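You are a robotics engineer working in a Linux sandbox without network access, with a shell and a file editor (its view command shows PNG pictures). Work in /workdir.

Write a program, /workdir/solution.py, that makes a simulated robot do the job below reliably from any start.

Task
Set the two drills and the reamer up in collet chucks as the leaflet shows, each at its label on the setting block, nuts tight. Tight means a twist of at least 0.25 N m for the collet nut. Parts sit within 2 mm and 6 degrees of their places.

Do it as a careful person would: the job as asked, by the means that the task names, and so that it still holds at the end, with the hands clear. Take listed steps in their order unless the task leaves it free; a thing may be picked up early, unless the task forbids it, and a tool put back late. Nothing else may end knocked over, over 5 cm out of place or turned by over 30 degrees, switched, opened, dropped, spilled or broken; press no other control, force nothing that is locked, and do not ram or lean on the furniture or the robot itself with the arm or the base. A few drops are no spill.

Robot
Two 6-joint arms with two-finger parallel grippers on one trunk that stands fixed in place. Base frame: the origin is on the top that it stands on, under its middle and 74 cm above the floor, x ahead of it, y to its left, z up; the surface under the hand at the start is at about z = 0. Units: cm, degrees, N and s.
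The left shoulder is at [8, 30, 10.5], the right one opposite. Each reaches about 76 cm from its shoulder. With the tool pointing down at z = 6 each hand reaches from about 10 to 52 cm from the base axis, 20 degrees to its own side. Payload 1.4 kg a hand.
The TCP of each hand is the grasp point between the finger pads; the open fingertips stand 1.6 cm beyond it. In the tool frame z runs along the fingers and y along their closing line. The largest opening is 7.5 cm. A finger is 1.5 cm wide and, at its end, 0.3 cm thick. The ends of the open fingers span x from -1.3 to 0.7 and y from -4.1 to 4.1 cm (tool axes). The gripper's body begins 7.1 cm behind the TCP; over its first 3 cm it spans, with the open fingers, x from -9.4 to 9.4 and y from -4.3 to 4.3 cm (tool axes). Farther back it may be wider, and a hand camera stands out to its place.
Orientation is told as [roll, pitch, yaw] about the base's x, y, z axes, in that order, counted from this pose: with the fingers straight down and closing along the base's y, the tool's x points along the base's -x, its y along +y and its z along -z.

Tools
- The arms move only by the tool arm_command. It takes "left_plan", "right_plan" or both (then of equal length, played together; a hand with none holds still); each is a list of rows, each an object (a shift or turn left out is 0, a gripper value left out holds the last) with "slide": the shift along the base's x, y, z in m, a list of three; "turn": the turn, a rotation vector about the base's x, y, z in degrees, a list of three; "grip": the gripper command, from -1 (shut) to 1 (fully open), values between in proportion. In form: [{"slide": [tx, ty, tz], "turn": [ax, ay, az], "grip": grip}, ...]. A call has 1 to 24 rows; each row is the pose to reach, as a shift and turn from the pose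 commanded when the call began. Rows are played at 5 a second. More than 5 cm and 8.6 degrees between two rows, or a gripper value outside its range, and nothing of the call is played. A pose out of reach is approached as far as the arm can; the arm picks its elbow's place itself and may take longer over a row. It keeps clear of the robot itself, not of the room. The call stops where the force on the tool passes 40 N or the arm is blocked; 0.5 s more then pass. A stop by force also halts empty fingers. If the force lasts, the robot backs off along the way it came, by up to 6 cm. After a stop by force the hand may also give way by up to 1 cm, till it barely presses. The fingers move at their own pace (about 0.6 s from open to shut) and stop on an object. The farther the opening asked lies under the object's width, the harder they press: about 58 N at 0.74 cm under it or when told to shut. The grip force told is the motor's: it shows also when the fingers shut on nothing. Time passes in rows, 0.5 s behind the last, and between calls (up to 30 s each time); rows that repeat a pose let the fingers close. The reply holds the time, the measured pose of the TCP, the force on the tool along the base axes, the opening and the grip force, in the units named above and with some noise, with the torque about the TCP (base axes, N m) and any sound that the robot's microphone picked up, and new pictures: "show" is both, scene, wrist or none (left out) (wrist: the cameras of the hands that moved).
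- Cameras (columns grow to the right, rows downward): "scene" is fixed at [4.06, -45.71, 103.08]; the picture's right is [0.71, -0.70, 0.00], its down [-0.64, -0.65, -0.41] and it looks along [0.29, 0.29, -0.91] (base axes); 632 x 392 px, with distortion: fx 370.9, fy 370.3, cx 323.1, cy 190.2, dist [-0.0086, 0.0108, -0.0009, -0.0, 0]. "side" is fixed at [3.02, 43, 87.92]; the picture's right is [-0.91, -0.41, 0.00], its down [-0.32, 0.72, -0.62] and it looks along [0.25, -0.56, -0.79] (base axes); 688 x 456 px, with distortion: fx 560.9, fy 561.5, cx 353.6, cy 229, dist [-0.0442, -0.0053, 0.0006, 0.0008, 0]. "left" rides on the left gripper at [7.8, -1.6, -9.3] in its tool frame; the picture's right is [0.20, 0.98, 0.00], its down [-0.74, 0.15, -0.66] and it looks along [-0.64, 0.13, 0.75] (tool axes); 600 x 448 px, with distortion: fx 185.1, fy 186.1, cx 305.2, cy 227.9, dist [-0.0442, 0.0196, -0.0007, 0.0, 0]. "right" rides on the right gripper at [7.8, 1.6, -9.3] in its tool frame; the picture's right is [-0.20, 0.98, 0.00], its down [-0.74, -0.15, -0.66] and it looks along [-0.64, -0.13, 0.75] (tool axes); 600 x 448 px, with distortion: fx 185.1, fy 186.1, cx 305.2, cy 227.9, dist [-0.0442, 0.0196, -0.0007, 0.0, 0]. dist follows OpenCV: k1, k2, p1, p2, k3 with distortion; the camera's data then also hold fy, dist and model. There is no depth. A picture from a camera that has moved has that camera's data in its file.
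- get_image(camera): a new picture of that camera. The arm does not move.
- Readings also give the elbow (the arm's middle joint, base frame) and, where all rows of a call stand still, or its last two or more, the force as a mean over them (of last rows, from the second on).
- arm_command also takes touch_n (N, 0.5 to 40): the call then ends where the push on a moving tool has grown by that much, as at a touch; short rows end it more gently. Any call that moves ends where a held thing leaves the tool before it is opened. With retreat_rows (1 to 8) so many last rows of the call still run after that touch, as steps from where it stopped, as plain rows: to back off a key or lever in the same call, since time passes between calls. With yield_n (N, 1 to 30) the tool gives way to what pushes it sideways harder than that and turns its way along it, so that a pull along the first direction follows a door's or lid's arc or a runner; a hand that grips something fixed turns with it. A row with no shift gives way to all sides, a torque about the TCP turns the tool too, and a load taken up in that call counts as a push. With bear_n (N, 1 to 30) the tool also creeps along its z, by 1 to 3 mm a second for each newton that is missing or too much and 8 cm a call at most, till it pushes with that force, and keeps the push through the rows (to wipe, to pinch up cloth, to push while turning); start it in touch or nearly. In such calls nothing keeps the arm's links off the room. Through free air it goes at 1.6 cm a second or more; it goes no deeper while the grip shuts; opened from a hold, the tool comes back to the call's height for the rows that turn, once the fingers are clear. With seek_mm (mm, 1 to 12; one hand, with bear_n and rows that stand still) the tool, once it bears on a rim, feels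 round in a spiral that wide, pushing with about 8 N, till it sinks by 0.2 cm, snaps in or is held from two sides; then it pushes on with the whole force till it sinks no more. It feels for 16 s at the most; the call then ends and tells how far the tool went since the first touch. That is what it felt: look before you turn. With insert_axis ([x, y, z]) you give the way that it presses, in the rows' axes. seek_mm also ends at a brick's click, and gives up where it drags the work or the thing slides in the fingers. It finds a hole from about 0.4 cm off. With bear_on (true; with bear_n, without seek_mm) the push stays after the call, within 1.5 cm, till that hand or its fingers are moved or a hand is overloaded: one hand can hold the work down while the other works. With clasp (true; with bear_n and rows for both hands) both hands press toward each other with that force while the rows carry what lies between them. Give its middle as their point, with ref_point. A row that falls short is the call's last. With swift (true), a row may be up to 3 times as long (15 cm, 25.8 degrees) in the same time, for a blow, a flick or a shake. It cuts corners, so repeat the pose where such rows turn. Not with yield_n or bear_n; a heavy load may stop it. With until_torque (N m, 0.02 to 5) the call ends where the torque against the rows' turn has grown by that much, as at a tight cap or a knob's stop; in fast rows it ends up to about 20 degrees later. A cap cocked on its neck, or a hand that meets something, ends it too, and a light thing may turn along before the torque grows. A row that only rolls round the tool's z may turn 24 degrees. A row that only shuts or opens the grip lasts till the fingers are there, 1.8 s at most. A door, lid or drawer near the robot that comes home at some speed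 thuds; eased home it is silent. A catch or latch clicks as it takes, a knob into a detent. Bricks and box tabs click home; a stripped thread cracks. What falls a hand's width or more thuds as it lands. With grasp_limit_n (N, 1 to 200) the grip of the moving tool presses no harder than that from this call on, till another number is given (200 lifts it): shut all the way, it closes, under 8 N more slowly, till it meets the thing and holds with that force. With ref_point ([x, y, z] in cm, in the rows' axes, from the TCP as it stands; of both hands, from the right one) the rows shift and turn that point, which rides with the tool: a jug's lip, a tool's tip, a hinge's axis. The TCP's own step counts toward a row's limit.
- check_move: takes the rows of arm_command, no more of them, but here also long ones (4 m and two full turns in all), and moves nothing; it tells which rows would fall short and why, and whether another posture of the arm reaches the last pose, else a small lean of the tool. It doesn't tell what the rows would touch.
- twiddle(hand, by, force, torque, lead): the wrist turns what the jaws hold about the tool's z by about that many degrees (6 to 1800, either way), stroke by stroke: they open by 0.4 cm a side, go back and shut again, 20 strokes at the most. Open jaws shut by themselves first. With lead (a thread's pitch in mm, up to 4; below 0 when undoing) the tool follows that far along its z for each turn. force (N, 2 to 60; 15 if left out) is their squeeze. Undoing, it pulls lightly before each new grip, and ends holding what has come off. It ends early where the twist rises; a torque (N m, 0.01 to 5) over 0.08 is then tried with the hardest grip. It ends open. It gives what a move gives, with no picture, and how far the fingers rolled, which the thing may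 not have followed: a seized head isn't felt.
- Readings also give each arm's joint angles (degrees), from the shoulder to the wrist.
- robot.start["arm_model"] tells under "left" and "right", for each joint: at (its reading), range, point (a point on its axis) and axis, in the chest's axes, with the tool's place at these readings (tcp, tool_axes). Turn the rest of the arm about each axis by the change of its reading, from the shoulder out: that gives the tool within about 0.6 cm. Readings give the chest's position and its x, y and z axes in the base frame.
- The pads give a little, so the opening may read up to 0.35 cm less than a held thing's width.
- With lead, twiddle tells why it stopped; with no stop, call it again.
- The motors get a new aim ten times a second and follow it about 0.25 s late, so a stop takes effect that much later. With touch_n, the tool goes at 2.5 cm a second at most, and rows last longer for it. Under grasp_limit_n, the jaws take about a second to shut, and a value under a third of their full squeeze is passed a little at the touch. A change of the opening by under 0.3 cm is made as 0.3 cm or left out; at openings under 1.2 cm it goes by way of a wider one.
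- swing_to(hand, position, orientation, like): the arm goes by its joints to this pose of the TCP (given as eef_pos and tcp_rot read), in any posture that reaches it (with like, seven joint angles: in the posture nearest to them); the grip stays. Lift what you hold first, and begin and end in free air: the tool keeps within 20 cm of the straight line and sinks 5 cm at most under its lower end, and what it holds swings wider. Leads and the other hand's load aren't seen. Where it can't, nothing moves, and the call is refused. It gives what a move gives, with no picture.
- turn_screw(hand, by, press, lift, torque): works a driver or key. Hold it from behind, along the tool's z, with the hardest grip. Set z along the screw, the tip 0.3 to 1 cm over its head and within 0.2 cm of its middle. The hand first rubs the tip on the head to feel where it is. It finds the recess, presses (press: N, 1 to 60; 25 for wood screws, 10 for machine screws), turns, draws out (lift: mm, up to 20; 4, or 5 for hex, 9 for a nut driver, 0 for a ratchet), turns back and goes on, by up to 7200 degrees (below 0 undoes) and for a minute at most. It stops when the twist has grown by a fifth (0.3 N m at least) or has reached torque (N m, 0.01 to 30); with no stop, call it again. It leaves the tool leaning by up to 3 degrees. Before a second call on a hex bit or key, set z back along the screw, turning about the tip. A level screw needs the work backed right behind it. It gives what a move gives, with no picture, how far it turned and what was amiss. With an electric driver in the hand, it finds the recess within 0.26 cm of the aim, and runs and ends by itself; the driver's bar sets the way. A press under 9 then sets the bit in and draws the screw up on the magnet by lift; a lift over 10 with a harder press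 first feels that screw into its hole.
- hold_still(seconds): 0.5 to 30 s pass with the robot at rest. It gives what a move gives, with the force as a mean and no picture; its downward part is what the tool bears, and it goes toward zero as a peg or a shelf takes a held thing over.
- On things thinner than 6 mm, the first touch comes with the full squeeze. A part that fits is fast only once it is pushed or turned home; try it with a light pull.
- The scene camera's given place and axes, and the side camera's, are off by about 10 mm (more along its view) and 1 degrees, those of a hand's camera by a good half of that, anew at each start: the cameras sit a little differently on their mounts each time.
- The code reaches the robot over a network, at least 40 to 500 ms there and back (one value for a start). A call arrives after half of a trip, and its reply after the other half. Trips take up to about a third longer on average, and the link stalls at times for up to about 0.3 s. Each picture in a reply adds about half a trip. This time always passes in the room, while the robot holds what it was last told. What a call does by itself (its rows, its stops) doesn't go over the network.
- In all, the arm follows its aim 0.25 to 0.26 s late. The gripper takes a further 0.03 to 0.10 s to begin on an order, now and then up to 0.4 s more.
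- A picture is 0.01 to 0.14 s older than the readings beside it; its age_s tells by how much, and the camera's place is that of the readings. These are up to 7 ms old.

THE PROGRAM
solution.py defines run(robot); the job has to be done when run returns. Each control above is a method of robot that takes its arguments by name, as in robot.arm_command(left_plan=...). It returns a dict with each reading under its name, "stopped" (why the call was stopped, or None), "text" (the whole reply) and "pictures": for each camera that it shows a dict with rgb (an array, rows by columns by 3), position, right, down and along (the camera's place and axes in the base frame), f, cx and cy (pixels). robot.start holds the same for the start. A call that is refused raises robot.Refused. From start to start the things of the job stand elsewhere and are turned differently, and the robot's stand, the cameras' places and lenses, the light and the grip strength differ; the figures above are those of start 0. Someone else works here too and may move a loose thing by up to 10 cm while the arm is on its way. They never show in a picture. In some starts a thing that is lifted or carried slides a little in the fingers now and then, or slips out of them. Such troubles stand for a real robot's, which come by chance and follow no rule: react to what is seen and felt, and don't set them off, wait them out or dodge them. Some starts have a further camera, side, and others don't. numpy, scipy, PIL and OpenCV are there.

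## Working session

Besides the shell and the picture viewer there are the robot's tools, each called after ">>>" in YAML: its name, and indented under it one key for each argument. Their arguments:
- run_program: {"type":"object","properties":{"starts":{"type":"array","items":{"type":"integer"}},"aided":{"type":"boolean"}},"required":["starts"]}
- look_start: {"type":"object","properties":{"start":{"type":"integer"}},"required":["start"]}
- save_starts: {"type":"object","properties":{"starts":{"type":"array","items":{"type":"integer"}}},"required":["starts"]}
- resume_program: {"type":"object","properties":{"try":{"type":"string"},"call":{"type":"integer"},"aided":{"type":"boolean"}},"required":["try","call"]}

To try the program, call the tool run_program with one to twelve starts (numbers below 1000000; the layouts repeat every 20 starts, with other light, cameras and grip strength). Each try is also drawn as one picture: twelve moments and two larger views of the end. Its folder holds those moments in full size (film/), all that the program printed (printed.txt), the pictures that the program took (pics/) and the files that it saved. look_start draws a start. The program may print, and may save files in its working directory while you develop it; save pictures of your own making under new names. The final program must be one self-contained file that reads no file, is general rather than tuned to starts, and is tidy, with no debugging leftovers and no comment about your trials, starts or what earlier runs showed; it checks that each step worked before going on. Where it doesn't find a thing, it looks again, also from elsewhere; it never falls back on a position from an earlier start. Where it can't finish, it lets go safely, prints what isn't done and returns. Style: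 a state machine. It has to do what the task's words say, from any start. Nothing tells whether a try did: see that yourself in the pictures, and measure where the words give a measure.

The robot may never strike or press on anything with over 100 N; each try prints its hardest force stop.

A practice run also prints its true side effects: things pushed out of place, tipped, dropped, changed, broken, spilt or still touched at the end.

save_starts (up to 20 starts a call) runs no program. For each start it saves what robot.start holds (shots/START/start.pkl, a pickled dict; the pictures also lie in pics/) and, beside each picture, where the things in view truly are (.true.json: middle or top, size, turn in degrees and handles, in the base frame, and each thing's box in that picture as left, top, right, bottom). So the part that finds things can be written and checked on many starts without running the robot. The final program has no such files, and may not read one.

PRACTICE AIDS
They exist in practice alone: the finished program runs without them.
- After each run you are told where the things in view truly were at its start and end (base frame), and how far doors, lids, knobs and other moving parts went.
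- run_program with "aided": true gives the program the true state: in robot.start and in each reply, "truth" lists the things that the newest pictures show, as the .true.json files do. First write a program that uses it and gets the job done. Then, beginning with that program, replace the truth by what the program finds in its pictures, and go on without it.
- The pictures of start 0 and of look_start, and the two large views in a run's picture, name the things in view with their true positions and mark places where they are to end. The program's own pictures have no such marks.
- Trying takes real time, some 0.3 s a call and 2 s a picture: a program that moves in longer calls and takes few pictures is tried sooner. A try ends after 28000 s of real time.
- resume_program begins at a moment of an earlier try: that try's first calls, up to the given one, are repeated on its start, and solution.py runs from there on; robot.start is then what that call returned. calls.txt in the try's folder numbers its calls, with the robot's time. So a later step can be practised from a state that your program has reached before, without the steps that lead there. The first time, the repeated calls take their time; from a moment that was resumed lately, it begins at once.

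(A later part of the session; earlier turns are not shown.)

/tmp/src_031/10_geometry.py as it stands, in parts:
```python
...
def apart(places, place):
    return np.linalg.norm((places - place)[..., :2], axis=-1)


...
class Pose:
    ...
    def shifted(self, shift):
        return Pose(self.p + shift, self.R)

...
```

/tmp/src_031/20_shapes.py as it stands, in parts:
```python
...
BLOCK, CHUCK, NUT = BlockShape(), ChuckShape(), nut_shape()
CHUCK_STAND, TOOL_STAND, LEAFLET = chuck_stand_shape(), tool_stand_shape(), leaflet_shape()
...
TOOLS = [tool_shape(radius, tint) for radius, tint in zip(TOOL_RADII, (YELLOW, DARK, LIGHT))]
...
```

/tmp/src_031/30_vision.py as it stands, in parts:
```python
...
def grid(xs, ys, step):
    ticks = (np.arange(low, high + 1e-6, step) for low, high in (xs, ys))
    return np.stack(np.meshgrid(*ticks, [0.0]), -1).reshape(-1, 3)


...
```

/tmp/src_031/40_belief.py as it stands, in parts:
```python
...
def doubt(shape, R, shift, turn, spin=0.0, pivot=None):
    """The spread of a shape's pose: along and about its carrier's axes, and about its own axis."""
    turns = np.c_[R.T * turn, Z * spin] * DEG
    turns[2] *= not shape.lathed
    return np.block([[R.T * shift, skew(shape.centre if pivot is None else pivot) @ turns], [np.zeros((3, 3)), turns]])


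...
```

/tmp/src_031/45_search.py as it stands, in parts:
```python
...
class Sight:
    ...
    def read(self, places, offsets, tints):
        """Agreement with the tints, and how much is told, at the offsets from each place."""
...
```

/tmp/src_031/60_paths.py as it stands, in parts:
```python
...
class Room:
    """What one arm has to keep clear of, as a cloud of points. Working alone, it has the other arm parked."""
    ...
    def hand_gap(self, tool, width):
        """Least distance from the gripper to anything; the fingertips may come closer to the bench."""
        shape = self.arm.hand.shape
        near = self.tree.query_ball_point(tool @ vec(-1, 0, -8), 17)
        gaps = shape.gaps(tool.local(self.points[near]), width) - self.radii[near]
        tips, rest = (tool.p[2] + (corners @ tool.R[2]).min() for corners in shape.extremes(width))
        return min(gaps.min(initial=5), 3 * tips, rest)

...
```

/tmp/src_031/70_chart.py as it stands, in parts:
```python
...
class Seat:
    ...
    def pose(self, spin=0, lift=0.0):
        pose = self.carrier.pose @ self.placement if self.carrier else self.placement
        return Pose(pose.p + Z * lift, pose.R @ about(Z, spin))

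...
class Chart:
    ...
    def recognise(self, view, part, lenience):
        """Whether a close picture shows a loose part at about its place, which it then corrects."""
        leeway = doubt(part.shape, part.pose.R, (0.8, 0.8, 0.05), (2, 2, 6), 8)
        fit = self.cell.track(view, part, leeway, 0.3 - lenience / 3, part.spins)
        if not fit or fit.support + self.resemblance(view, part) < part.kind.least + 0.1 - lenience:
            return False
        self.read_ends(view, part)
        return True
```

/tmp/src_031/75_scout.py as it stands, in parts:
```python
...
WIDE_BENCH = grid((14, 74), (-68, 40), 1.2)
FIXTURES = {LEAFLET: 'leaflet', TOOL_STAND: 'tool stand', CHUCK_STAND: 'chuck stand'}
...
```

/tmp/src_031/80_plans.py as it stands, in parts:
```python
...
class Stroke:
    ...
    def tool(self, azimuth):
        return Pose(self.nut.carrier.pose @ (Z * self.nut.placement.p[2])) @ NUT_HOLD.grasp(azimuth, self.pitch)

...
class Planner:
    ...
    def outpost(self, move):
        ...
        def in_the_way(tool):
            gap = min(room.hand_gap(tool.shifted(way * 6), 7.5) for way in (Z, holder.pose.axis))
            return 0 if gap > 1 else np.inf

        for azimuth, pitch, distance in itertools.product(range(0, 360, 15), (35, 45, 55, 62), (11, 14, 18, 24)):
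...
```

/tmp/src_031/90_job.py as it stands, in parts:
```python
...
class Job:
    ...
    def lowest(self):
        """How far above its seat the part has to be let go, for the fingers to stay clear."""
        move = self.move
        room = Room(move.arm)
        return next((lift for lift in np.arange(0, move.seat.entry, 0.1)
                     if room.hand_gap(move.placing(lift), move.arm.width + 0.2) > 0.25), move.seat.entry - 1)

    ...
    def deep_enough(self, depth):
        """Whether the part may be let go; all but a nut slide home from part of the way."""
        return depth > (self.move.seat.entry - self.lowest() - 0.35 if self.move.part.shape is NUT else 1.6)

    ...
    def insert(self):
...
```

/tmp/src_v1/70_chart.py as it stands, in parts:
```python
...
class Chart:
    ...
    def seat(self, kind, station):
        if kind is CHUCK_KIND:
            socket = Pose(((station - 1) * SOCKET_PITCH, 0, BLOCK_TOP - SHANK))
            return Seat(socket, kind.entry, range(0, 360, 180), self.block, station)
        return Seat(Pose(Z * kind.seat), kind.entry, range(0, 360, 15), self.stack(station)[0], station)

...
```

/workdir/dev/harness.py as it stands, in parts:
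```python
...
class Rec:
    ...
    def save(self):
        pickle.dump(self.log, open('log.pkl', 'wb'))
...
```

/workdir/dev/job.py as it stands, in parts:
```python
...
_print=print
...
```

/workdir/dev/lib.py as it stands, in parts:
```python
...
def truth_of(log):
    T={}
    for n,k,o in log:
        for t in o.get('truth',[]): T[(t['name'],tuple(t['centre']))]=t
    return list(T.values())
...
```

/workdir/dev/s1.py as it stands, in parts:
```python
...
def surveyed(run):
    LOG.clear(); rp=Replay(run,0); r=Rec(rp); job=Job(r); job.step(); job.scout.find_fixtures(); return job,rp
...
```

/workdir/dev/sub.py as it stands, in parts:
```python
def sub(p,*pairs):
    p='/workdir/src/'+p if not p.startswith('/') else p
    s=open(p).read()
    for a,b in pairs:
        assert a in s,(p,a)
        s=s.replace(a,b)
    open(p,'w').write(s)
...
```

```bash
cd /workdir; python3 - <<'EOF'
import sys; sys.path.insert(0,'dev')
from sub import *
sub('90_job.py',
("""        room = Room(move.arm)
        return next((lift""","""        room = Room(move.arm, alone=True)
        return next((lift"""),
("self.move.seat.entry - self.lowest() - 0.35 if self.move.part.shape is NUT","self.move.seat.entry - self.lowest() - 0.6 if self.move.part.shape is NUT"))
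sub('80_plans.py',
("""            gap = min(room.hand_gap(tool.shifted(way * 6), 7.5) for way in (Z, holder.pose.axis))
            return 0 if gap > 1 else np.inf
""","""            shifts = Z * 6, Z * (seat.entry + 1.5), holder.pose.axis * 6
            return 0 if min(room.hand_gap(tool.shifted(shift), 7.5) for shift in shifts) > 1 else np.inf
"""))
sub('70_chart.py',
("""        leeway = doubt(part.shape, part.pose.R, (0.8, 0.8, 0.05), (2, 2, 6), 8)
""","""        play = 0.2 if part.carrier and part.shape in TOOLS else 0.8
        leeway = doubt(part.shape, part.pose.R, (play, play, 0.05), (2, 2, 6), 8)
"""))
EOF
cat dev/rp.py; python3 dev/rp.py 032_start318:211:1 2>&1 | cut -c1-160; python3 dev/rp.py 027_start180:155:1 2>&1 | cut -c1-160;  cat src/75_scout.py
```

```text
# rp.py RUN call steps : replay some steps with notes
exec(open('/workdir/dev/replay.py').read())
exec(open('/workdir/dev/job.py').read())
def again(run,call,steps):
    job,rp=at(run,call); BASE[0]=call
    try:
        for i in range(steps): note('==',job.state.name); job.step()
    except Stop as e: print('stop',e)
    return job
if __name__=='__main__':
    for a in sys.argv[1:]:
        r,c,n=a.split(':'); print(r); again(r,int(c),int(n))
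[-1] !! 032_start318
032_start318
[211] == GRASP
[212]   track r reamer [ 44.17 -41.87   5.6 ] yaw 0.2 tilt 3.1 true-est [-0.47 -0.33  0.1 ] yaw -62.0 tilt 0 sup 0.68 len 144 off 1.3
[212]   resemblance reamer 0
[213]   play p [ 45.94 -41.82   7.32] w 2.94 F [-1.56  0.28 -0.2 ] T [ 0.01 -0.02  0.04]
[214]   play p [ 45.92 -41.97   7.24] w 0.37 F [ 0.48 -0.63  0.83] T [0.02 0.06 0.05]
Traceback (most recent call last):
  File "<string>", line 33, in g
  File "/workdir/src/90_job.py", line 181, in grasp
    self.close_in()
    ~~~~~~~~~~~~~^^
  File "/workdir/src/90_job.py", line 157, in close_in
    arm.glide(goal, 0.6, touch_n=10)
    ~~~~~~~~~^^^^^^^^^^^^^^^^^^^^^^^
  File "/workdir/src/50_cell.py", line 107, in glide
    return self.play(self.postures(poses + [goal] * rests), **options)
           ~~~~~~~~~^^^^^^^^^^^^^^^^^^^^^^^^^^^^^^^^^^^^^^^^^^^^^^^^^^
  File "<string>", line 63, in _dropping
  File "<string>", line 5, in g
  File "/workdir/src/50_cell.py", line 88, in play
    reply = self.cell.take(self.cell.robot.arm_command(
                           ~~~~~~~~~~~~~~~~~~~~~~~~~~~^
  File "<string>", line 18, in call
  File "<string>", line 15, in call
Stop: diverged at 215: arm_command vs hold_still
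[214] !!CRASH
[214] !! grasp: diverged at 215: arm_command vs hold_still
grasp: diverged at 215: arm_command vs hold_still
[-1] !! 027_start180
027_start180
[155] == GRASP
[156]   track r reamer [ 43.49 -49.06   5.58] yaw 0.0 tilt 2.5 true-est [-0.59  0.36  0.12] yaw -80.0 tilt 0 sup 0.66 len 137 off 0.8
[156]   resemblance reamer 0
[157]   play p [ 45.46 -49.75   7.23] w 2.95 F [-1.74  0.84 -0.37] T [0.   0.02 0.  ]
[158]   play p [ 45.56 -49.81   7.3 ] w 0.0 F [-1.26  0.94 -0.43] T [0.01 0.02 0.01]
Traceback (most recent call last):
  File "<string>", line 33, in g
  File "/workdir/src/90_job.py", line 181, in grasp
    self.close_in()
    ~~~~~~~~~~~~~^^
  File "/workdir/src/90_job.py", line 157, in close_in
    arm.glide(goal, 0.6, touch_n=10)
    ~~~~~~~~~^^^^^^^^^^^^^^^^^^^^^^^
  File "/workdir/src/50_cell.py", line 107, in glide
    return self.play(self.postures(poses + [goal] * rests), **options)
           ~~~~~~~~~^^^^^^^^^^^^^^^^^^^^^^^^^^^^^^^^^^^^^^^^^^^^^^^^^^
  File "<string>", line 63, in _dropping
  File "<string>", line 5, in g
  File "/workdir/src/50_cell.py", line 88, in play
    reply = self.cell.take(self.cell.robot.arm_command(
                           ~~~~~~~~~~~~~~~~~~~~~~~~~~~^
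  File "<string>", line 18, in call
  File "<string>", line 15, in call
Stop: diverged at 159: arm_command vs hold_still
[158] !!CRASH
[158] !! grasp: diverged at 159: arm_command vs hold_still
grasp: diverged at 159: arm_command vs hold_still
# ---------------------------------------------------------------- finding things in the pictures

def within_reach(places):
    return places[np.min([np.linalg.norm(places - foot(side), axis=1) for side in SIDES.values()], 0) < 64]


def detail(image):
    """How much each pixel stands out from its surroundings."""
    return np.linalg.norm(image - cv2.GaussianBlur(image, (0, 0), 6), axis=2)


def blotches(details):
    return cv2.GaussianBlur(np.clip(details - 0.1, 0, 0.3), (0, 0), 3)


STANDING_TOOL = 0.48    # the support from which a tool is taken to stand in a known hole
BENCH = within_reach(grid((2, 68), (-92, 70), 0.6))
WIDE_BENCH = grid((14, 74), (-68, 40), 1.2)
FIXTURES = {LEAFLET: 'leaflet', TOOL_STAND: 'tool stand', CHUCK_STAND: 'chuck stand'}


class Scout:
    """One search: the pictures taken for it, the places that hint at a part, and those looked at in vain."""

    def __init__(self, chart, lost_at=None):
        self.chart, self.cell, self.lost_at = chart, chart.cell, lost_at
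        self.views, self.hints, self.refuted = [], [], []
        self.overview = self.change = None
        self.places = within_reach(grid((4, 64), (-86, 62), 2))
        self.coverage = np.zeros(len(self.places))
        self.looks = 0

    @property
    def lenience(self):
        """How far a rating may fall short; it grows as the search goes on."""
        return 0.015 * np.clip(self.looks + len(self.refuted) - 4, 0, 10)

    def handy(self, places):
        """Which places are worth searching; their ring widens with every look."""
        return self.chart.handy(places, 53 + 2 * self.looks) if self.chart.block else True

    def fresh(self, places):
        """Which of these have not been looked at in vain."""
        refuted = [apart(places, place) > 3 for place, margin in self.refuted if margin <= -self.lenience]
        return np.all([self.handy(places), *refuted], 0)

    def hinted(self, place):
        return any(apart(hint, place) < 5 for hint in self.hints)

    def add(self, view):
        self.views = [*self.views[:9], *self.views[9:][-5:], self.chart.bearings(view)]
        told = Sight(self.cell, view).read(self.places + Z, np.zeros((1, 3)), np.array([RED]))[:, 0, 1]
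        self.coverage += told ** 3

    def uncovered(self, view):
        """The pixels of a picture that show neither an arm nor a known part."""
        others = [thing for thing in self.cell.things if thing not in self.chart.parts]
        return 1 - view.spread(self.cell.hidden(view.camera, view.ends(), others), 7)

    def compare(self, view):
        """Take hints from what has changed in the fixed camera's picture since all was last in order."""
        self.add(view)
        self.overview = view
        if not self.chart.overviews:
            return
        earlier, free = self.chart.overviews[0]
        free = free * self.uncovered(view)
        change = np.log((view.blurred(0.9) + 8) / (earlier.blurred(0.9) + 8)) * free[..., None]
        self.change = np.dstack([cv2.dilate(np.linalg.norm(change, axis=2), np.ones((3, 3))), free])
        self.review(view, np.linalg.norm(change, axis=2) > 0.3)
        change = blotches(np.minimum(detail(change), 1.5 * detail(np.log(view.blurred(0.9) + 8))) * free)
        spots = BENCH + np.outer(self.chart.ground(BENCH) + 1, Z)
        strength = view.values(change, spots) * self.handy(spots)
        while strength.max() > 0.012 and len(self.hints) < 5:
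            self.hints.append(spots[strength.argmax()])
            strength[apart(spots, self.hints[-1]) < 6] = 0

    def review(self, view, changed):
        """Forget a stand that has been moved, and what stood in it."""
        for stand in self.chart.stands:
            if view.values(changed.astype(np.float32), stand.pose @ stand.shape.skin[:, :3]).mean() > 0.25:
                for part in self.chart.loose:
                    if stand.shape.solids[-1].distance(stand.pose.local(part.pose.p)) < 0.5:
                        self.chart.forget(part)
                self.chart.forget(stand)
                self.lost_at = None

    def novelty(self, part):
        """A change in the fixed camera's picture speaks for a part's place; none, against one that has been carried."""
        if self.change is None:
            return 0.0
        points, camera = part.pose @ part.shape.cloud, self.overview.camera
        change, free = self.overview.values(self.change, points).T
        free *= self.overview.frames(camera.pose.local(points))
        free *= ~self.cell.behind_things(camera.pose.p, points + 0.2 * Z, [part])
        share = (free * np.clip(change / 0.25, 0, 1)).sum() / (free.sum() + 1e-6)
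        return np.interp(share, (0.45, 0.9), (-0.25 if part.hold else 0, 0.1)) * min(4 * free.mean(), 1)

    def conclude(self):
        for view in self.cell.recall([self.overview]) if not self.chart.missing else ():
            self.chart.overviews.append((view, self.uncovered(view)))

    def sights(self, views):
        return [Sight(self.cell, view) for view in self.cell.recall(views)]

    def remeasure(self):
        for view in self.cell.recall(self.views):
            self.chart.bearings(view)

    def next_spot(self):
        """The part of the bench most worth a further look."""
        self.looks += 1
        centre, reach = (self.lost_at, 12) if self.lost_at is not None else (vec(28, -10, 0), 40)
        want = np.exp(-1.5 * self.coverage - apart(self.places, centre) / reach)
        want *= (self.chart.ground(self.places) < 1) & self.handy(self.places)
        gaps = apart(self.places[:, None], self.places)
        best = (np.exp(-(gaps / 8) ** 2) @ want * np.sqrt(want)).argmax()
        self.coverage += 0.5 * np.exp(-(gaps[best] / 6) ** 2)
        return self.places[best]

    def find_fixtures(self):
        cell, fixed = self.cell, self.chart.fixed
        if BLOCK not in fixed:
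            found = [(*best, view) for view in cell.recall(self.views)
                     for best in search([Sight(cell, view)], BLOCK, BENCH)]
            score, pose, view = max(found, key=lambda item: item[0], default=(0, None, None))
            if score < 0.45:
                return
            fixed[BLOCK] = cell.add('block', BLOCK, pose, spread_of((1.5, 1.5, 0.02), (0.02, 0.02, 3)))
            self.views.insert(0, self.views.pop(self.views.index(view)))
            self.remeasure()
        known = len(fixed)
        for shape, name in FIXTURES.items():
            for score, pose in search(self.sights(self.views), shape, WIDE_BENCH) if shape not in fixed else ():
                if score > 0.5:
                    fixed[shape] = cell.add(name, shape, pose, spread_of((0.8, 0.8, 0.02), (0.02, 0.02, 3)))
                if score > 0.5 and shape is LEAFLET:
                    cell.add('wall', WALL, Pose(pose @ vec(0, 9.65, 0), fixed[BLOCK].pose.R), np.zeros(6))
        if len(fixed) > known:
            self.remeasure()

    def find_tools(self):
        """Tell the tools in their stand apart by their colours."""
        parts = [part for part in self.chart.missing if part.shape in TOOLS]
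        holes = [hole.place for hole in self.chart.vacant(self.chart.holes(TOOLS[0]))]
        if parts and holes and self.lost_at is None:
            sights = self.sights(self.views)
            scores = np.array([likeness(sights, part.shape, np.eye(3), np.array(holes)) for part in parts])
            for i, j in zip(*linear_sum_assignment(-scores)):
                self.chart.admit(parts[i], Pose(holes[j]))

    def oddity(self, places):
        """The place that stands out most from the bare bench in the fixed camera's picture, and by how much."""
        spots = places + 1.5 * Z
        for view in self.cell.recall([self.overview]):
            free = 1 - view.spread(self.cell.hidden(view.camera, view.ends()), 9)
            odd = blotches(detail(np.log(view.blurred(0.9) + 8)) * free)
            at, *around = (view.values(odd, spots + way) for way in (0, *ring(6.5, 0, 16)[:, :3]))
        strength = 5 * (at - np.max(around, 0))
        return strength.max(), spots[strength.argmax()]

    def find_parts(self):
        """Enter the parts that plainly stand upright. Gives the likeliest place for another, or None."""
        self.find_tools()
        places, leads = BENCH[self.fresh(BENCH)], []
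        for kind in dict.fromkeys(part.kind for part in self.chart.missing):
            parts = [part for part in self.chart.missing if part.kind is kind]
            for score, pose in search(self.sights(self.views), kind.shape, places, len(parts) + 2):
                if parts and score > kind.least and pose.axis[2] > 0.99 and self.lost_at is None \
                        and kind not in TOOL_KINDS:
                    self.chart.admit(parts.pop(), pose)
                elif parts:
                    leads.append((min(score / kind.least, 1.5), pose @ kind.shape.centre))
        least = np.clip(0.35 + 0.15 * (len(self.refuted) - self.looks), 0.25, 0.9)
        leads = [lead for lead in (*leads, self.oddity(places)) if lead[0] > least]
        leads += [(0.3, hint) for hint in self.hints]
        if self.lost_at is not None:
            below = self.lost_at * (1, 1, 0)
            leads.append((0.7, below + Z * (self.chart.ground(below[None])[0] + 1)))
            leads = [(worth + 1.2 * self.hinted(place) - apart(below, place) / 40, place) for worth, place in leads]
        leads = [lead for lead in leads if self.chart.missing and self.fresh(lead[1])]
        return max(leads, key=lambda lead: lead[0])[1] if leads else None

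    def resting(self, shape, place):
        """For each way that a shape can be turned, the places near a spot where it would stay so."""
        ground = self.chart.ground(grid((-12, 12), (-12, 12), 0.25) + place).reshape(97, 97)
        props = cv2.dilate(ground, np.ones((5, 5)))
        shifts = grid((-3.6, 3.6), (-3.6, 3.6), 0.3)
        points = np.vstack([shape.corners, shape.cloud[::len(shape.cloud) // 80 + 1]]) - shape.centre
        turns = [about(Z, yaw) @ rest.pose.R for rest in RESTS[shape]
                 for yaw in range(0, rest.yaws.stop, max(rest.yaws.step // 2, 1))]
        ways = [way for way in sphere(1500) if 0 < way[2] < 0.9] if shape in TOOLS else sphere(300)
        for i, R in enumerate(turns + [turning(Z, way) for way in ways if ground[16:-16, 16:-16].any()]):
            cloud, places = points @ R.T, place * (1, 1, 0) + shifts - R @ shape.centre
            cells = tuple(np.rint((shifts[:, None, :2] + cloud[:, :2] + 12) / 0.25).astype(int).T[::-1])
            needed, level, under = ground[cells].T - cloud[:, 2], -cloud[:, 2].min(), props[cells].T
            if i < len(turns):
                yield R, places[(needed > level + 0.3).mean(1) < 0.2] + level * Z
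            touching = needed.max(1)[:, None] + cloud[:, 2] - under < 0.12
            borne = (touching @ (cloud @ ring(1, 0, 8)[:, :3].T > -0.35)).all(1) & (touching * under).any(1)
            yield R, (places + np.outer(needed.max(1), Z))[borne]

    def guesses(self, sights, part, place):
        """The likeliest poses of a part near a place: at rest on something, propped up, or in a hole."""
        shape, found, chosen = part.shape, [], []
        for R, places in self.resting(shape, place):
            if len(places):
                scores = agreement(sights, shape, R, places)
                pose = Pose(places[scores.argmax()], R)
                found.append((scores.max() + 0.1 * self.chart.at_rest(shape, pose), pose))
        for _, pose in sorted(found, key=lambda item: -item[0]):
            alike = [other for other in chosen if abs(other.axis[2] - pose.axis[2]) < 0.2]
            if len(chosen) < 7 and len(alike) < 3 and all(angle(pose.axis, other.axis) > 14 for other in alike):
                chosen.append(pose)
        berths = self.chart.vacant(self.chart.berths(part.kind), part)
        return chosen + [Pose(berth.place) for berth in berths if apart(berth.place, place) < 5]

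    def fit(self, part, guess, views):
        self.chart.admit(part, guess)
        for view in self.cell.recall(views):
            self.cell.measure(view, part, 0.2)

    def rating(self, part, guess, views, sights):
        """By how much a part, fitted to all the views from a guess, passes for being there."""
        with self.cell.kalman.supposing():
            self.fit(part, guess, views)
            fits = [fit for view in self.cell.recall(views) if (fit := self.cell.align(view, part)[0])]
            support = sum(fit.support * fit.length for fit in fits) / (sum(fit.length for fit in fits) + 40)
            rating = support + agreement(sights, part.shape, part.pose.R, part.pose.p[None])[0] / 2 + self.novelty(part)
            needed = STANDING_TOOL if part.shape in TOOLS and part.carrier else part.kind.sure
        self.chart.forget(part)
        return rating + 0.08 * self.chart.at_rest(part.shape, guess) - needed

    def examine(self, place, views):
        """Which missing part the views show best near a place: its rating, the part and its rough pose."""
        sights = self.sights(views)
        parts = {part.kind: part for part in self.chart.missing}.values()
        guesses = [(part, pose @ spin) for part in parts
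                   for pose in self.guesses(sights, part, place) for spin in part.spins]
        rated = [(self.rating(*guess, views, sights), *guess) for guess in guesses]
        return max(rated, key=lambda item: item[0], default=(-1, None, None))

    def accept(self, part, guess, views):
        self.fit(part, guess, views)
        for view in self.cell.recall(views):
            self.chart.read_ends(view, part)
        self.hints = [hint for hint in self.hints if apart(hint, part.centre) > 6]
        self.chart.seated(part)
```

```bash
cd /workdir; cat dev/s9.py; sed -n 1,60p src/45_search.py; sed -n 178,212p src/45_search.py
```

```text
exec(open('/workdir/dev/s1.py').read().split("if __name__")[0])
_out=open('/dev/null','w')
for run in sys.argv[1:]:
    try: job,rp=surveyed(run)
    except Stop as e: _print(run,'stop',e); continue
    sc=job.scout; lead=sc.find_parts()
    T=truth_of(rp.L[:10]); t=lead is not None and min(T,key=lambda t:apart(np.array(t['centre']),lead))
    bad=[]
    for p in job.chart.loose:
        d=min([apart(np.array(q['centre']),p.centre) for q in T if q['name'].endswith(p.name)],default=99)
        if d>1.5: bad.append((p.name,round(d,1)))
    _print(run,[p.name for p in job.chart.missing],lead,t and (t['name'],t['centre']),'BAD' if bad else '',bad,flush=True)
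# ---------------------------------------------------------------- searching pictures for things

@dataclass
class Rest:
    """A way of lying on the bench, and a spot on the thing that gives it away."""
    pose: Pose
    yaws: range
    anchor: np.ndarray
    tint: int
    spot: float
    most: int
    handicap: float = 0.0    # where many other things look alike


ON_SIDE = about(X, 90)
RESTS = {BLOCK: [Rest(Pose(), range(0, 360, 4), vec(-3.02, -3.94, BLOCK_TOP), BLUE, 0.35, 30)],
         CHUCK_STAND: [Rest(Pose(), range(0, 180, 9), vec(0, 0, 4.6), LIGHT, 2.8, 500)],
         TOOL_STAND: [Rest(Pose(), range(0, 360, 12), vec(0, 0, 2.5), LIGHT, 4.0, 400)],
         LEAFLET: [Rest(Pose(), range(-150, -20, 6), vec(0, -8.2, 3), LIGHT, 1.0, 900)],
         NUT: [Rest(Pose(), range(1), vec(0, 0, 2.4), DARK, 1.4, 1000),
               Rest(Pose(2.03 * Z, ON_SIDE), range(0, 360, 30), vec(0, 0, 1.2), DARK, 0.9, 300),
               Rest(Pose(NUT_HEIGHT * Z, about(X, 180)), range(1), vec(0, 0, 0), DARK, 1.7, 300)],
         CHUCK: [Rest(Pose(0.3 * Z), range(0, 180, 60), vec(0, 0, 5), DARK, 1.9, 500),
                 Rest(Pose(2.3 * Z, ON_SIDE), range(0, 360, 24), vec(0, 0, 4.8), DARK, 1.0, 400),
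                 Rest(Pose(0.85 * Z, about(X, 70)), range(0, 360, 24), vec(0, 0, 4.8), DARK, 1.0, 150),
                 Rest(Pose(9 * Z, about(X, 180)), range(0, 180, 60), vec(0, 0, 4), DARK, 1.7, 200)]}
RESTS.update({collet: [Rest(Pose(0.1 * Z), range(1), vec(0, 0, 3.5), colour, 0.8, 200),
                       Rest(Pose(0.87 * Z, about(X, 81.5)), range(0, 360, 20), vec(0, 0, 3.0), colour, 0.4, 60),
                       Rest(Pose(3.5 * Z, about(X, 180)), range(1), vec(0, 0, 0), LIGHT, 0.7, 100, 0.2)]
              for collet, colour in zip(COLLETS, COLOURS)})
RESTS.update({tool: [Rest(Pose(radius * Z, ON_SIDE), range(0, 180, 6), vec(0, 0, 5), tint, 0.15, 400),
                     Rest(Pose(), range(1), vec(0, 0, 5), tint, 0.15, 400)]
              for tool, radius, tint in zip(TOOLS, TOOL_RADII, (YELLOW, DARK, SOLID))})
BOXES = (BLOCK, CHUCK_STAND, TOOL_STAND)


def nearest_rest(shape, R):
    return min(RESTS[shape], key=lambda rest: abs(rest.pose.axis[2] - R[2, 2]))


class Sight:
    """A picture prepared for searching: known things and the arms tell nothing, plain boxes are background."""

    def __init__(self, cell, view, but=()):
        self.view, self.pose = view, view.camera.pose
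        eye, ends = self.pose.p, view.ends()
        things = [thing for thing in cell.things if thing not in but]
        boxes = [thing for thing in things if thing.shape in BOXES]
        shares, masked = np.ones(len(ends)), cell.hidden(view.camera, ends, [*but, *boxes])
        for thing in things:
            for solid in thing.shape.solids if thing in boxes else ():
                shares = np.minimum(shares, solid.entry(thing.pose.local(eye), thing.pose.local(ends), 0))
            for solid in thing.shape.marks:
                masked |= solid.hides(thing.pose.local(eye), thing.pose.local(ends), 0.1)
        on_box = view.spread(shares < 1, 3)
        maps = view.tint_maps(on_box)
        told = np.repeat(1 - view.spread(masked, 5)[None], len(maps), 0)
        told[:, [0, -1]] = told[:, :, [0, -1]] = 0
        maps[CLEAR] += on_box * (-maps[DARK] - maps[CLEAR])
        told[[SOLID, SHINY, LIGHT]] *= 1 - on_box
    return score, pose


def search(sights, shape, places, count=1):
    """The likeliest poses of a shape resting at any of the places on the bench, with their scores."""
    found = []
    for rest in RESTS[shape]:
        anchors = places + Z * (rest.pose @ rest.anchor)[2]
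        scores = patches(sights, anchors, rest.spot, rest.tint)
        anchors, scores = anchors[scores > -0.8], scores[scores > -0.8]
        if not len(anchors):
            continue
        if shape.reach < 8:
            scores -= np.maximum(patches(sights, anchors, 4.5, rest.tint) + 0.3, 0)
        anchors = anchors[np.argsort(-scores)[:rest.most]]
        turns = [about(Z, yaw) @ rest.pose.R for yaw in rest.yaws]
        scores = np.array([likeness(sights, shape, R, anchors - R @ rest.anchor) for R in turns])
        best, scores = scores.argmax(0), scores.max(0)
        for _ in range(2 * count + 2):
            i = scores.argmax()
            if scores[i] < 0.05:
                break
            pose = Pose(anchors[i] - turns[best[i]] @ rest.anchor, turns[best[i]])
            score, pose = polish(sights, shape, pose, rest.yaws.step if len(turns) > 1 else 0)
            found.append((score - rest.handicap, pose))
            scores[np.linalg.norm(anchors - anchors[i], axis=1) < 0.3 * shape.reach + 0.8] = -1
    chosen = []
    for score, pose in sorted(found, key=lambda item: -item[0]):
        if all(norm((pose @ shape.centre - other @ shape.centre)[:2]) > 3.9 for _, other in chosen):
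            chosen.append((score, pose))
    return chosen[:count]
```

```bash
cd /workdir; cat dev/s1.py | head -30; cat > dev/s10.py <<'EOF'
exec(open('/workdir/dev/s1.py').read().split("if __name__")[0])
_out=open('/dev/null','w')
if sys.argv[1]=='wide': WIDE_BENCH=grid((14,74),(-68,68),1.2)
for run in sys.argv[2:]:
    t0=time.time()
    try: job,rp=surveyed(run)
    except Stop as e: _print(run,'stop',e); continue
    T=truth_of(rp.L[:10]); o=[]
    for shape,name in ((LEAFLET,'leaflet'),(TOOL_STAND,'drill stand'),(CHUCK_STAND,'chuck stand')):
        th=job.chart.fixed.get(shape); ts=[t for t in T if t['name']==name]
        o.append('%s %s'%(name[0],'MISSING' if not th else 'untold' if not ts else '%.1f'%apart(np.array(ts[0]['centre']),th.centre)))
    _print(run,*o,'%.0fs'%(time.time()-t0),flush=True)
EOF
R=$(cd runs; ls -d 029* 032* 027*); (python3 dev/s10.py now $R > /tmp/now.txt 2>&1 &) ; python3 dev/s10.py wide $R > /tmp/wide.txt 2>&1; sleep 3; paste /tmp/now.txt /tmp/wide.txt | cut -c1-140
```

```text
exec(open('/workdir/dev/replay.py').read())
exec(open('/workdir/dev/job.py').read())
def surveyed(run):
    LOG.clear(); rp=Replay(run,0); r=Rec(rp); job=Job(r); job.step(); job.scout.find_fixtures(); return job,rp
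if __name__=='__main__':
  _out=open('/dev/null','w')
  for run in sys.argv[1:]:
    job,rp=surveyed(run); sc=job.scout
    T=[t for t in truth_of(rp.L[:10]) if t['name']=='small collet'][0]; P=true_pose(T)
    S=sc.sights(sc.views)
    print(run,P.p,'all %.2f'%polish(S,COLLETS[1],P,0)[0],[(s.view.camera.name[0],round(float(polish([s],COLLETS[1],P,0)[0]),2),int(norm(s.pose.p-P.p))) for s in S])
    print([(round(float(s),2),np.round(p.p,1),round(p.axis[2],1)) for s,p in search(S,COLLETS[1],BENCH,4)])
    if os.environ.get('PIC'):
        ims=[]
        for s in S:
            if s.shows(P.p[None])[0]:
                u=s.view.pixels(s.pose.local(P.p+2*Z)).astype(int); 
                def crop(a): return cv2.resize(cv2.copyMakeBorder(a,50,50,50,50,0)[u[1]+30:u[1]+70,u[0]+30:u[0]+70],(200,200),interpolation=cv2.INTER_NEAREST)
                im=crop(np.clip(s.view.image*1.25,0,255).astype(np.uint8)[:,:,::-1]); h=int(s.view.size[1])
                ims.append(np.vstack([im]+[cv2.cvtColor(crop(s.atlas[k*h:(k+1)*h,:,0].copy()),cv2.COLOR_GRAY2BGR) for k in (BLUE,SOLID)]))
        out(ims,9)
027_start175 l 0.7 d 0.5 c 0.4 7s	027_start175 l 0.7 d 0.5 c 0.4 7s
027_start180 l 0.8 d 0.3 c 0.2 7s	027_start180 l 0.8 d 0.3 c 0.2 7s
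027_start183 l 1.0 d 0.3 c 0.1 7s	027_start183 l 1.0 d 0.3 c 0.1 7s
027_start185 l 0.3 d 0.3 c 0.8 7s	027_start185 l 0.3 d 0.3 c 0.8 7s
027_start193 l 1.5 d 0.3 c 0.3 8s	027_start193 l 1.5 d 0.3 c 0.3 8s
027_start195 l 1.0 d 0.4 c 0.3 8s	027_start195 l 1.0 d 0.4 c 0.3 7s
029_start175 l 0.5 d 0.7 c 0.6 7s	029_start175 l 0.5 d 0.7 c 0.6 7s
029_start200 l 0.3 d 0.4 c 0.2 7s	029_start200 l 0.3 d 0.4 c 0.2 7s
029_start205 l 1.4 d 0.5 c 0.5 7s	029_start205 l 1.7 d 0.5 c 0.5 7s
029_start209 l 0.7 d 0.5 c 0.5 7s	029_start209 l 0.7 d 0.5 c 0.5 7s
029_start210 l 0.6 d 0.5 c 0.4 7s	029_start210 l 0.6 d 0.5 c 0.4 7s
029_start213 l 1.0 d 0.8 c 0.4 7s	029_start213 l 1.0 d 0.8 c 0.4 7s
029_start217 l 1.2 d 0.3 c 0.3 7s	029_start217 l 1.2 d 0.3 c 0.3 6s
029_start218 l 0.3 d 0.9 c 0.6 7s	029_start218 l 0.3 d 0.9 c 0.6 7s
032_start310 l 1.2 d 0.4 c 0.7 6s	032_start310 l 1.2 d 0.4 c 0.7 6s
032_start311 l MISSING d 0.7 c 0.5 6s	032_start311 l MISSING d 0.7 c 0.5 6s
032_start312 l 1.9 d 0.4 c 0.4 6s	032_start312 l 1.9 d 0.4 c 0.4 6s
032_start313 l 1.4 d 0.8 c 0.6 6s	032_start313 l 1.4 d 0.8 c 0.6 6s
032_start314 l 1.4 d 0.9 c 0.9 6s	032_start314 l 1.4 d 0.9 c 0.9 6s
032_start315 l 0.7 d 0.6 c 0.4 6s	032_start315 l 0.7 d 0.6 c 0.4 7s
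032_start316 l 0.3 d 0.6 c 0.6 7s	032_start316 l 0.3 d 0.6 c 0.6 7s
032_start317 l 1.1 d 0.2 c 0.2 7s	032_start317 l 1.1 d 0.2 c 0.2 7s
032_start318 l 1.7 d 0.5 c 0.4 7s	032_start318 l 1.7 d 0.5 c 0.4 7s
032_start319 l 1.3 d 0.5 c 0.8 7s	032_start319 l 1.3 d 0.5 c 0.8 7s
```

```bash
cd /workdir; grep -n "LEAFLET\b\|WALL\b" src/20_shapes.py; grep -n "class Leaflet" -A30 src/20_shapes.py; cat > dev/s11.py <<'EOF'
exec(open('/workdir/dev/s1.py').read().split("if __name__")[0])
_out=open('/dev/null','w')
_search=search; R={}
def search(s,shape,places,count=1):
    o=_search(s,shape,places,3 if shape in FIXTURES else count)
    if shape in FIXTURES: R[shape]=o
    return o[:count]
for run in sys.argv[1:]:
    try: job,rp=surveyed(run)
    except Exception as e: _print(run,'stop',e); continue
    T=truth_of(rp.L[:10]); o=[]
    for shape,name in ((LEAFLET,'leaflet'),(TOOL_STAND,'drill stand'),(CHUCK_STAND,'chuck stand')):
        ts=[t for t in T if t['name']==name]
        o.append(name[0]+' '+' '.join('%.2f(%.0f)'%(s,apart(np.array(ts[0]['centre']),p@shape.centre) if ts else -1) for s,p in R[shape][:2 if shape is LEAFLET else 1]))
    _print(run,*o,flush=True)
EOF
sed -i 's/WIDE_BENCH = grid((14, 74), (-68, 40), 1.2)/WIDE_BENCH = grid((14, 74), (-68, 68), 1.2)/' src/75_scout.py
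(python3 dev/s11.py $(cd runs; ls -d 023* 024* 025* 026*) > /tmp/a.txt 2>&1 &) ; python3 dev/s11.py $(cd runs; ls -d 029* 032* 027*) > /tmp/b.txt 2>&1; sleep 1; cat /tmp/a.txt /tmp/b.txt | sort -k3 | cut -c1-120
```

```text
245:ROBOT_STAND, WALL = robot_stand_shape(), Shape([Solid.box((-130, 130), (0, 0.5), (0, 50))])
247:CHUCK_STAND, TOOL_STAND, LEAFLET = chuck_stand_shape(), tool_stand_shape(), leaflet_shape()
032_start311 l 0.38(1) 0.26(7) d 0.69(1) c 0.59(0)
023_start123 l 0.66(1) 0.46(8) d 0.86(1) c 0.90(0)
027_start183 l 0.70(1) 0.41(7) d 0.88(0) c 0.91(0)
024_start102 l 0.70(2) 0.55(5) d 0.83(1) c 0.76(0)
029_start217 l 0.73(1) 0.47(10) d 0.85(0) c 0.88(1)
032_start317 l 0.74(1) 0.53(10) d 0.84(1) c 0.88(0)
027_start185 l 0.75(0) 0.49(10) d 0.83(1) c 0.92(1)
032_start316 l 0.75(0) 0.55(8) d 0.75(1) c 0.87(0)
027_start195 l 0.75(1) 0.49(12) d 0.89(0) c 0.82(1)
029_start205 l 0.75(2) 0.49(8) d 0.84(1) c 0.91(1)
024_start116 l 0.77(0) 0.60(11) d 0.91(0) c 0.87(0)
032_start319 l 0.77(1) 0.43(13) d 0.82(1) c 0.67(1)
026_start165 l 0.77(1) 0.51(8) d 0.84(1) c 0.91(1)
024_start119 l 0.77(2) 0.48(12) d 0.83(1) c 0.69(1)
026_start175 l 0.78(0) 0.50(13) d 0.89(1) c 0.81(1)
029_start175 l 0.78(0) 0.50(9) d 0.89(1) c 0.82(1)
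024_start108 l 0.78(0) 0.60(9) d 0.87(0) c 0.83(1)
027_start175 l 0.78(1) 0.50(10) d 0.89(1) c 0.81(1)
026_start177 l 0.78(1) 0.52(8) d 0.83(1) c 0.88(1)
029_start213 l 0.78(1) 0.53(8) d 0.84(1) c 0.64(1)
025_start150 l 0.79(1) 0.48(14) d 0.81(1) c 0.80(0)
023_start106 l 0.79(1) 0.50(8) d 0.85(0) c 0.65(0)
032_start315 l 0.79(1) 0.53(8) d 0.89(1) c 0.81(1)
026_start173 l 0.79(1) 0.55(8) d 0.84(1) c 0.66(1)
024_start114 l 0.80(0) 0.61(12) d 0.78(1) c 0.59(1)
023_start104 l 0.80(1) 0.47(12) d 0.88(1) c 0.71(0)
026_start167 l 0.80(1) 0.52(6) d 0.85(0) c 0.78(0)
027_start193 l 0.80(2) 0.53(9) d 0.86(1) c 0.66(0)
032_start318 l 0.80(2) 0.53(9) d 0.87(1) c 0.75(1)
029_start200 l 0.81(0) 0.55(8) d 0.86(0) c 0.71(1)
025_start149 l 0.81(1) 0.43(11) d 0.83(1) c 0.81(1)
032_start310 l 0.81(1) 0.50(12) d 0.82(1) c 0.79(0)
023_start112 l 0.81(1) 0.51(12) d 0.85(1) c 0.90(0)
029_start209 l 0.81(1) 0.51(9) d 0.76(0) c 0.80(1)
025_start141 l 0.81(1) 0.52(8) d 0.84(1) c 0.79(1)
027_start180 l 0.81(1) 0.54(8) d 0.87(0) c 0.72(0)
024_start118 l 0.81(1) 0.55(8) d 0.86(1) c 0.71(1)
023_start101 l 0.81(1) 0.55(9) d 0.83(1) c 0.78(1)
023_start111 l 0.81(1) 0.57(11) d 0.86(1) c 0.76(0)
029_start218 l 0.82(0) 0.51(10) d 0.86(1) c 0.70(1)
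032_start314 l 0.82(1) 0.58(12) d 0.75(1) c 0.60(1)
029_start210 l 0.82(1) 0.62(8) d 0.82(1) c 0.82(0)
032_start312 l 0.82(2) 0.47(13) d 0.84(1) c 0.91(0)
026_start160 l 0.83(1) 0.53(8) d 0.86(0) c 0.71(1)
032_start313 l 0.84(1) 0.54(7) d 0.85(1) c 0.66(1)
025_start144 l 0.85(1) 0.59(8) d 0.87(1) c 0.61(0)
```

```bash
cd /workdir; ls runs/032_start311/pics | head -24 | grep png | tr '\n' ' '; python3 - <<'EOF'
from PIL import Image
import glob
fs=sorted(glob.glob('/workdir/runs/032_start311/pics/*.png'))[:9]
o=Image.new('RGB',(3*520,3*390))
for i,f in enumerate(fs): o.paste(Image.open(f).resize((520,390)),(i%3*520,i//3*390))
o.save('/workdir/v/a.png')
EOF
sed -n 1,104p src/30_vision.py
```

```text
000_left.png 000_right.png 000_scene.png 000_side.png 001_right.png 002_right.png 004_right.png 007_left.png 008_left.png 009_left.png 013_scene.png 014_right.png # ---------------------------------------------------------------- pictures

def grid(xs, ys, step):
    ticks = (np.arange(low, high + 1e-6, step) for low, high in (xs, ys))
    return np.stack(np.meshgrid(*ticks, [0.0]), -1).reshape(-1, 3)


class View:
    """One picture with its lens; the colours are scaled by those of the bench top."""
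    BENCH = vec(78, 95, 115)

    def __init__(self, camera, picture, posture):
        self.camera, self.posture, self.eye = camera, posture, camera.pose.p
        self.size = vec(*np.shape(picture['rgb'])[1::-1])
        self.focal = vec(picture['f'], picture.get('fy', picture['f']))
        self.middle = vec(picture['cx'], picture['cy'])
        self.dist = np.array(picture.get('dist', np.zeros(5)), float)
        self.image = np.asarray(picture['rgb'], np.float32)
        self.image *= (self.BENCH / self.bench_colour()).astype(np.float32)
        self.blurs = {0: self.image}

    def bench_colour(self):
        """The bluest wide patch of the bench in view; failing that, what this camera saw before."""
        points = self.camera.pose.local(grid((0, 56), (-66, 50), 1.0))
        colours = sample(self.image, self.pixels(points[self.frames(points)])) + 1
        if len(colours) > 300:
            blueness = np.log(colours[:, 2] / colours[:, 0])
            top = np.percentile(blueness, 85)
            if self.camera.bench is None or top > np.log(self.camera.bench[2] / self.camera.bench[0]) - 0.1:
                self.camera.bench = np.median(colours[np.abs(blueness - top + 0.03) < 0.08], 0)
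        return self.BENCH if self.camera.bench is None else self.camera.bench

    def tint_maps(self, shaded):
        """How well each pixel passes for each tint, from -1 to 1; where shaded, dark means darker."""
        red, green, blue = np.log((self.blurred(0.6) + 4) / (self.BENCH + 4).astype(np.float32)).transpose(2, 0, 1)
        light, warm = (red + green + blue) / 3, red - blue
        black, neutral = np.tanh((-0.9 - light) / 0.15), np.tanh((warm - 0.13) / 0.06)
        solid = np.maximum(np.tanh((np.abs(warm) - 0.15) / 0.06), black)
        dark = np.maximum(black, np.minimum(neutral, np.tanh((-0.3 * shaded - light) / (0.2 + 0.15 * shaded))))
        return np.stack([-solid, solid, solid, np.minimum(neutral, np.tanh((light - 0.05) / 0.15)), dark,
                         np.tanh((red - green - 0.3 * (green - blue) - 0.35) / 0.08), np.tanh((-warm - 0.13) / 0.06),
                         np.tanh((green - blue - 0.47) / 0.1)])

    def blurred(self, sigma):
        if sigma not in self.blurs:
            self.blurs[sigma] = cv2.GaussianBlur(self.image, (0, 0), sigma)
        return self.blurs[sigma]

    def pixels(self, points):
        """Where points given in the camera's frame appear."""
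        depth = np.maximum(points[..., 2], 0.01)
        x, y = np.clip(points[..., 0] / depth, -4, 4), np.clip(points[..., 1] / depth, -4, 4)
        k1, k2, p1, p2, k3 = self.dist
        r = x * x + y * y
        bent = np.minimum(r, 4.5)
        scale = 1 + bent * (k1 + bent * (k2 + bent * k3))
        return np.stack([x * scale + 2 * p1 * x * y + p2 * (r + 2 * x * x),
                         y * scale + p1 * (r + 2 * y * y) + 2 * p2 * x * y], -1) * self.focal + self.middle

    def values(self, image, points):
        """What an image laid over this picture holds at points of the base frame."""
        return sample(image, self.pixels(self.camera.pose.local(points)))

    def frames(self, points, border=4):
        """Which points given in the camera's frame fall inside the picture."""
        uv = self.pixels(points)
        ahead = (points[..., 2] > 2) & (np.abs(points[..., :2]).max(-1) < 2 * points[..., 2])
        return ahead & (uv > border).all(-1) & (uv < self.size - 1 - border).all(-1)

    def ends(self):
        """Where the lines of sight through every fourth pixel meet the bench."""
        pose = self.camera.pose
        rays = self.rays(grid((1.5, self.size[0]), (1.5, self.size[1]), 4)[:, :2]) @ pose.R.T
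        return pose.p + rays * (pose.p[2] / np.maximum(-rays[:, 2], 0.1))[:, None]

    def spread(self, values, grow):
        """A picture of values that are given for every fourth pixel, with the high ones grown."""
        small = values.astype(np.float32).reshape(int((self.size[1] + 2.5) / 4), -1)
        return cv2.dilate(cv2.resize(small, tuple(self.size.astype(int))), np.ones((grow, grow)))

    def rays(self, uv):
        matrix = np.array([[self.focal[0], 0, self.middle[0]], [0, self.focal[1], self.middle[1]], [0, 0, 1]])
        flat = cv2.undistortPointsIter(np.asarray(uv, float).reshape(-1, 1, 2), matrix, self.dist,
                                       None, None, (3, 30, 1e-5))[:, 0]
        return np.c_[flat, np.ones(len(flat))]


def sample(image, uv):
    """The image's values at any array of pixel places."""
    flat = np.asarray(uv, np.float32).reshape(-1, 2)
    rows = np.resize(flat, (len(flat) // 1024 + 1, 1024, 2))
    values = cv2.remap(image, rows, None, cv2.INTER_LINEAR, borderMode=cv2.BORDER_REPLICATE)
    return values.reshape(-1, *image.shape[2:])[:len(flat)].reshape(uv.shape[:-1] + image.shape[2:])


def contrast(step, change):
    """How well colour steps across edges agree with the expected change."""
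    signed = np.maximum(np.einsum('...c,...c', step, change), 0)
    return np.where(change.any(-1), signed, np.sqrt(np.einsum('...c,...c', step, step)))


@dataclass
class Fit:
    """A shape laid over a picture."""
```

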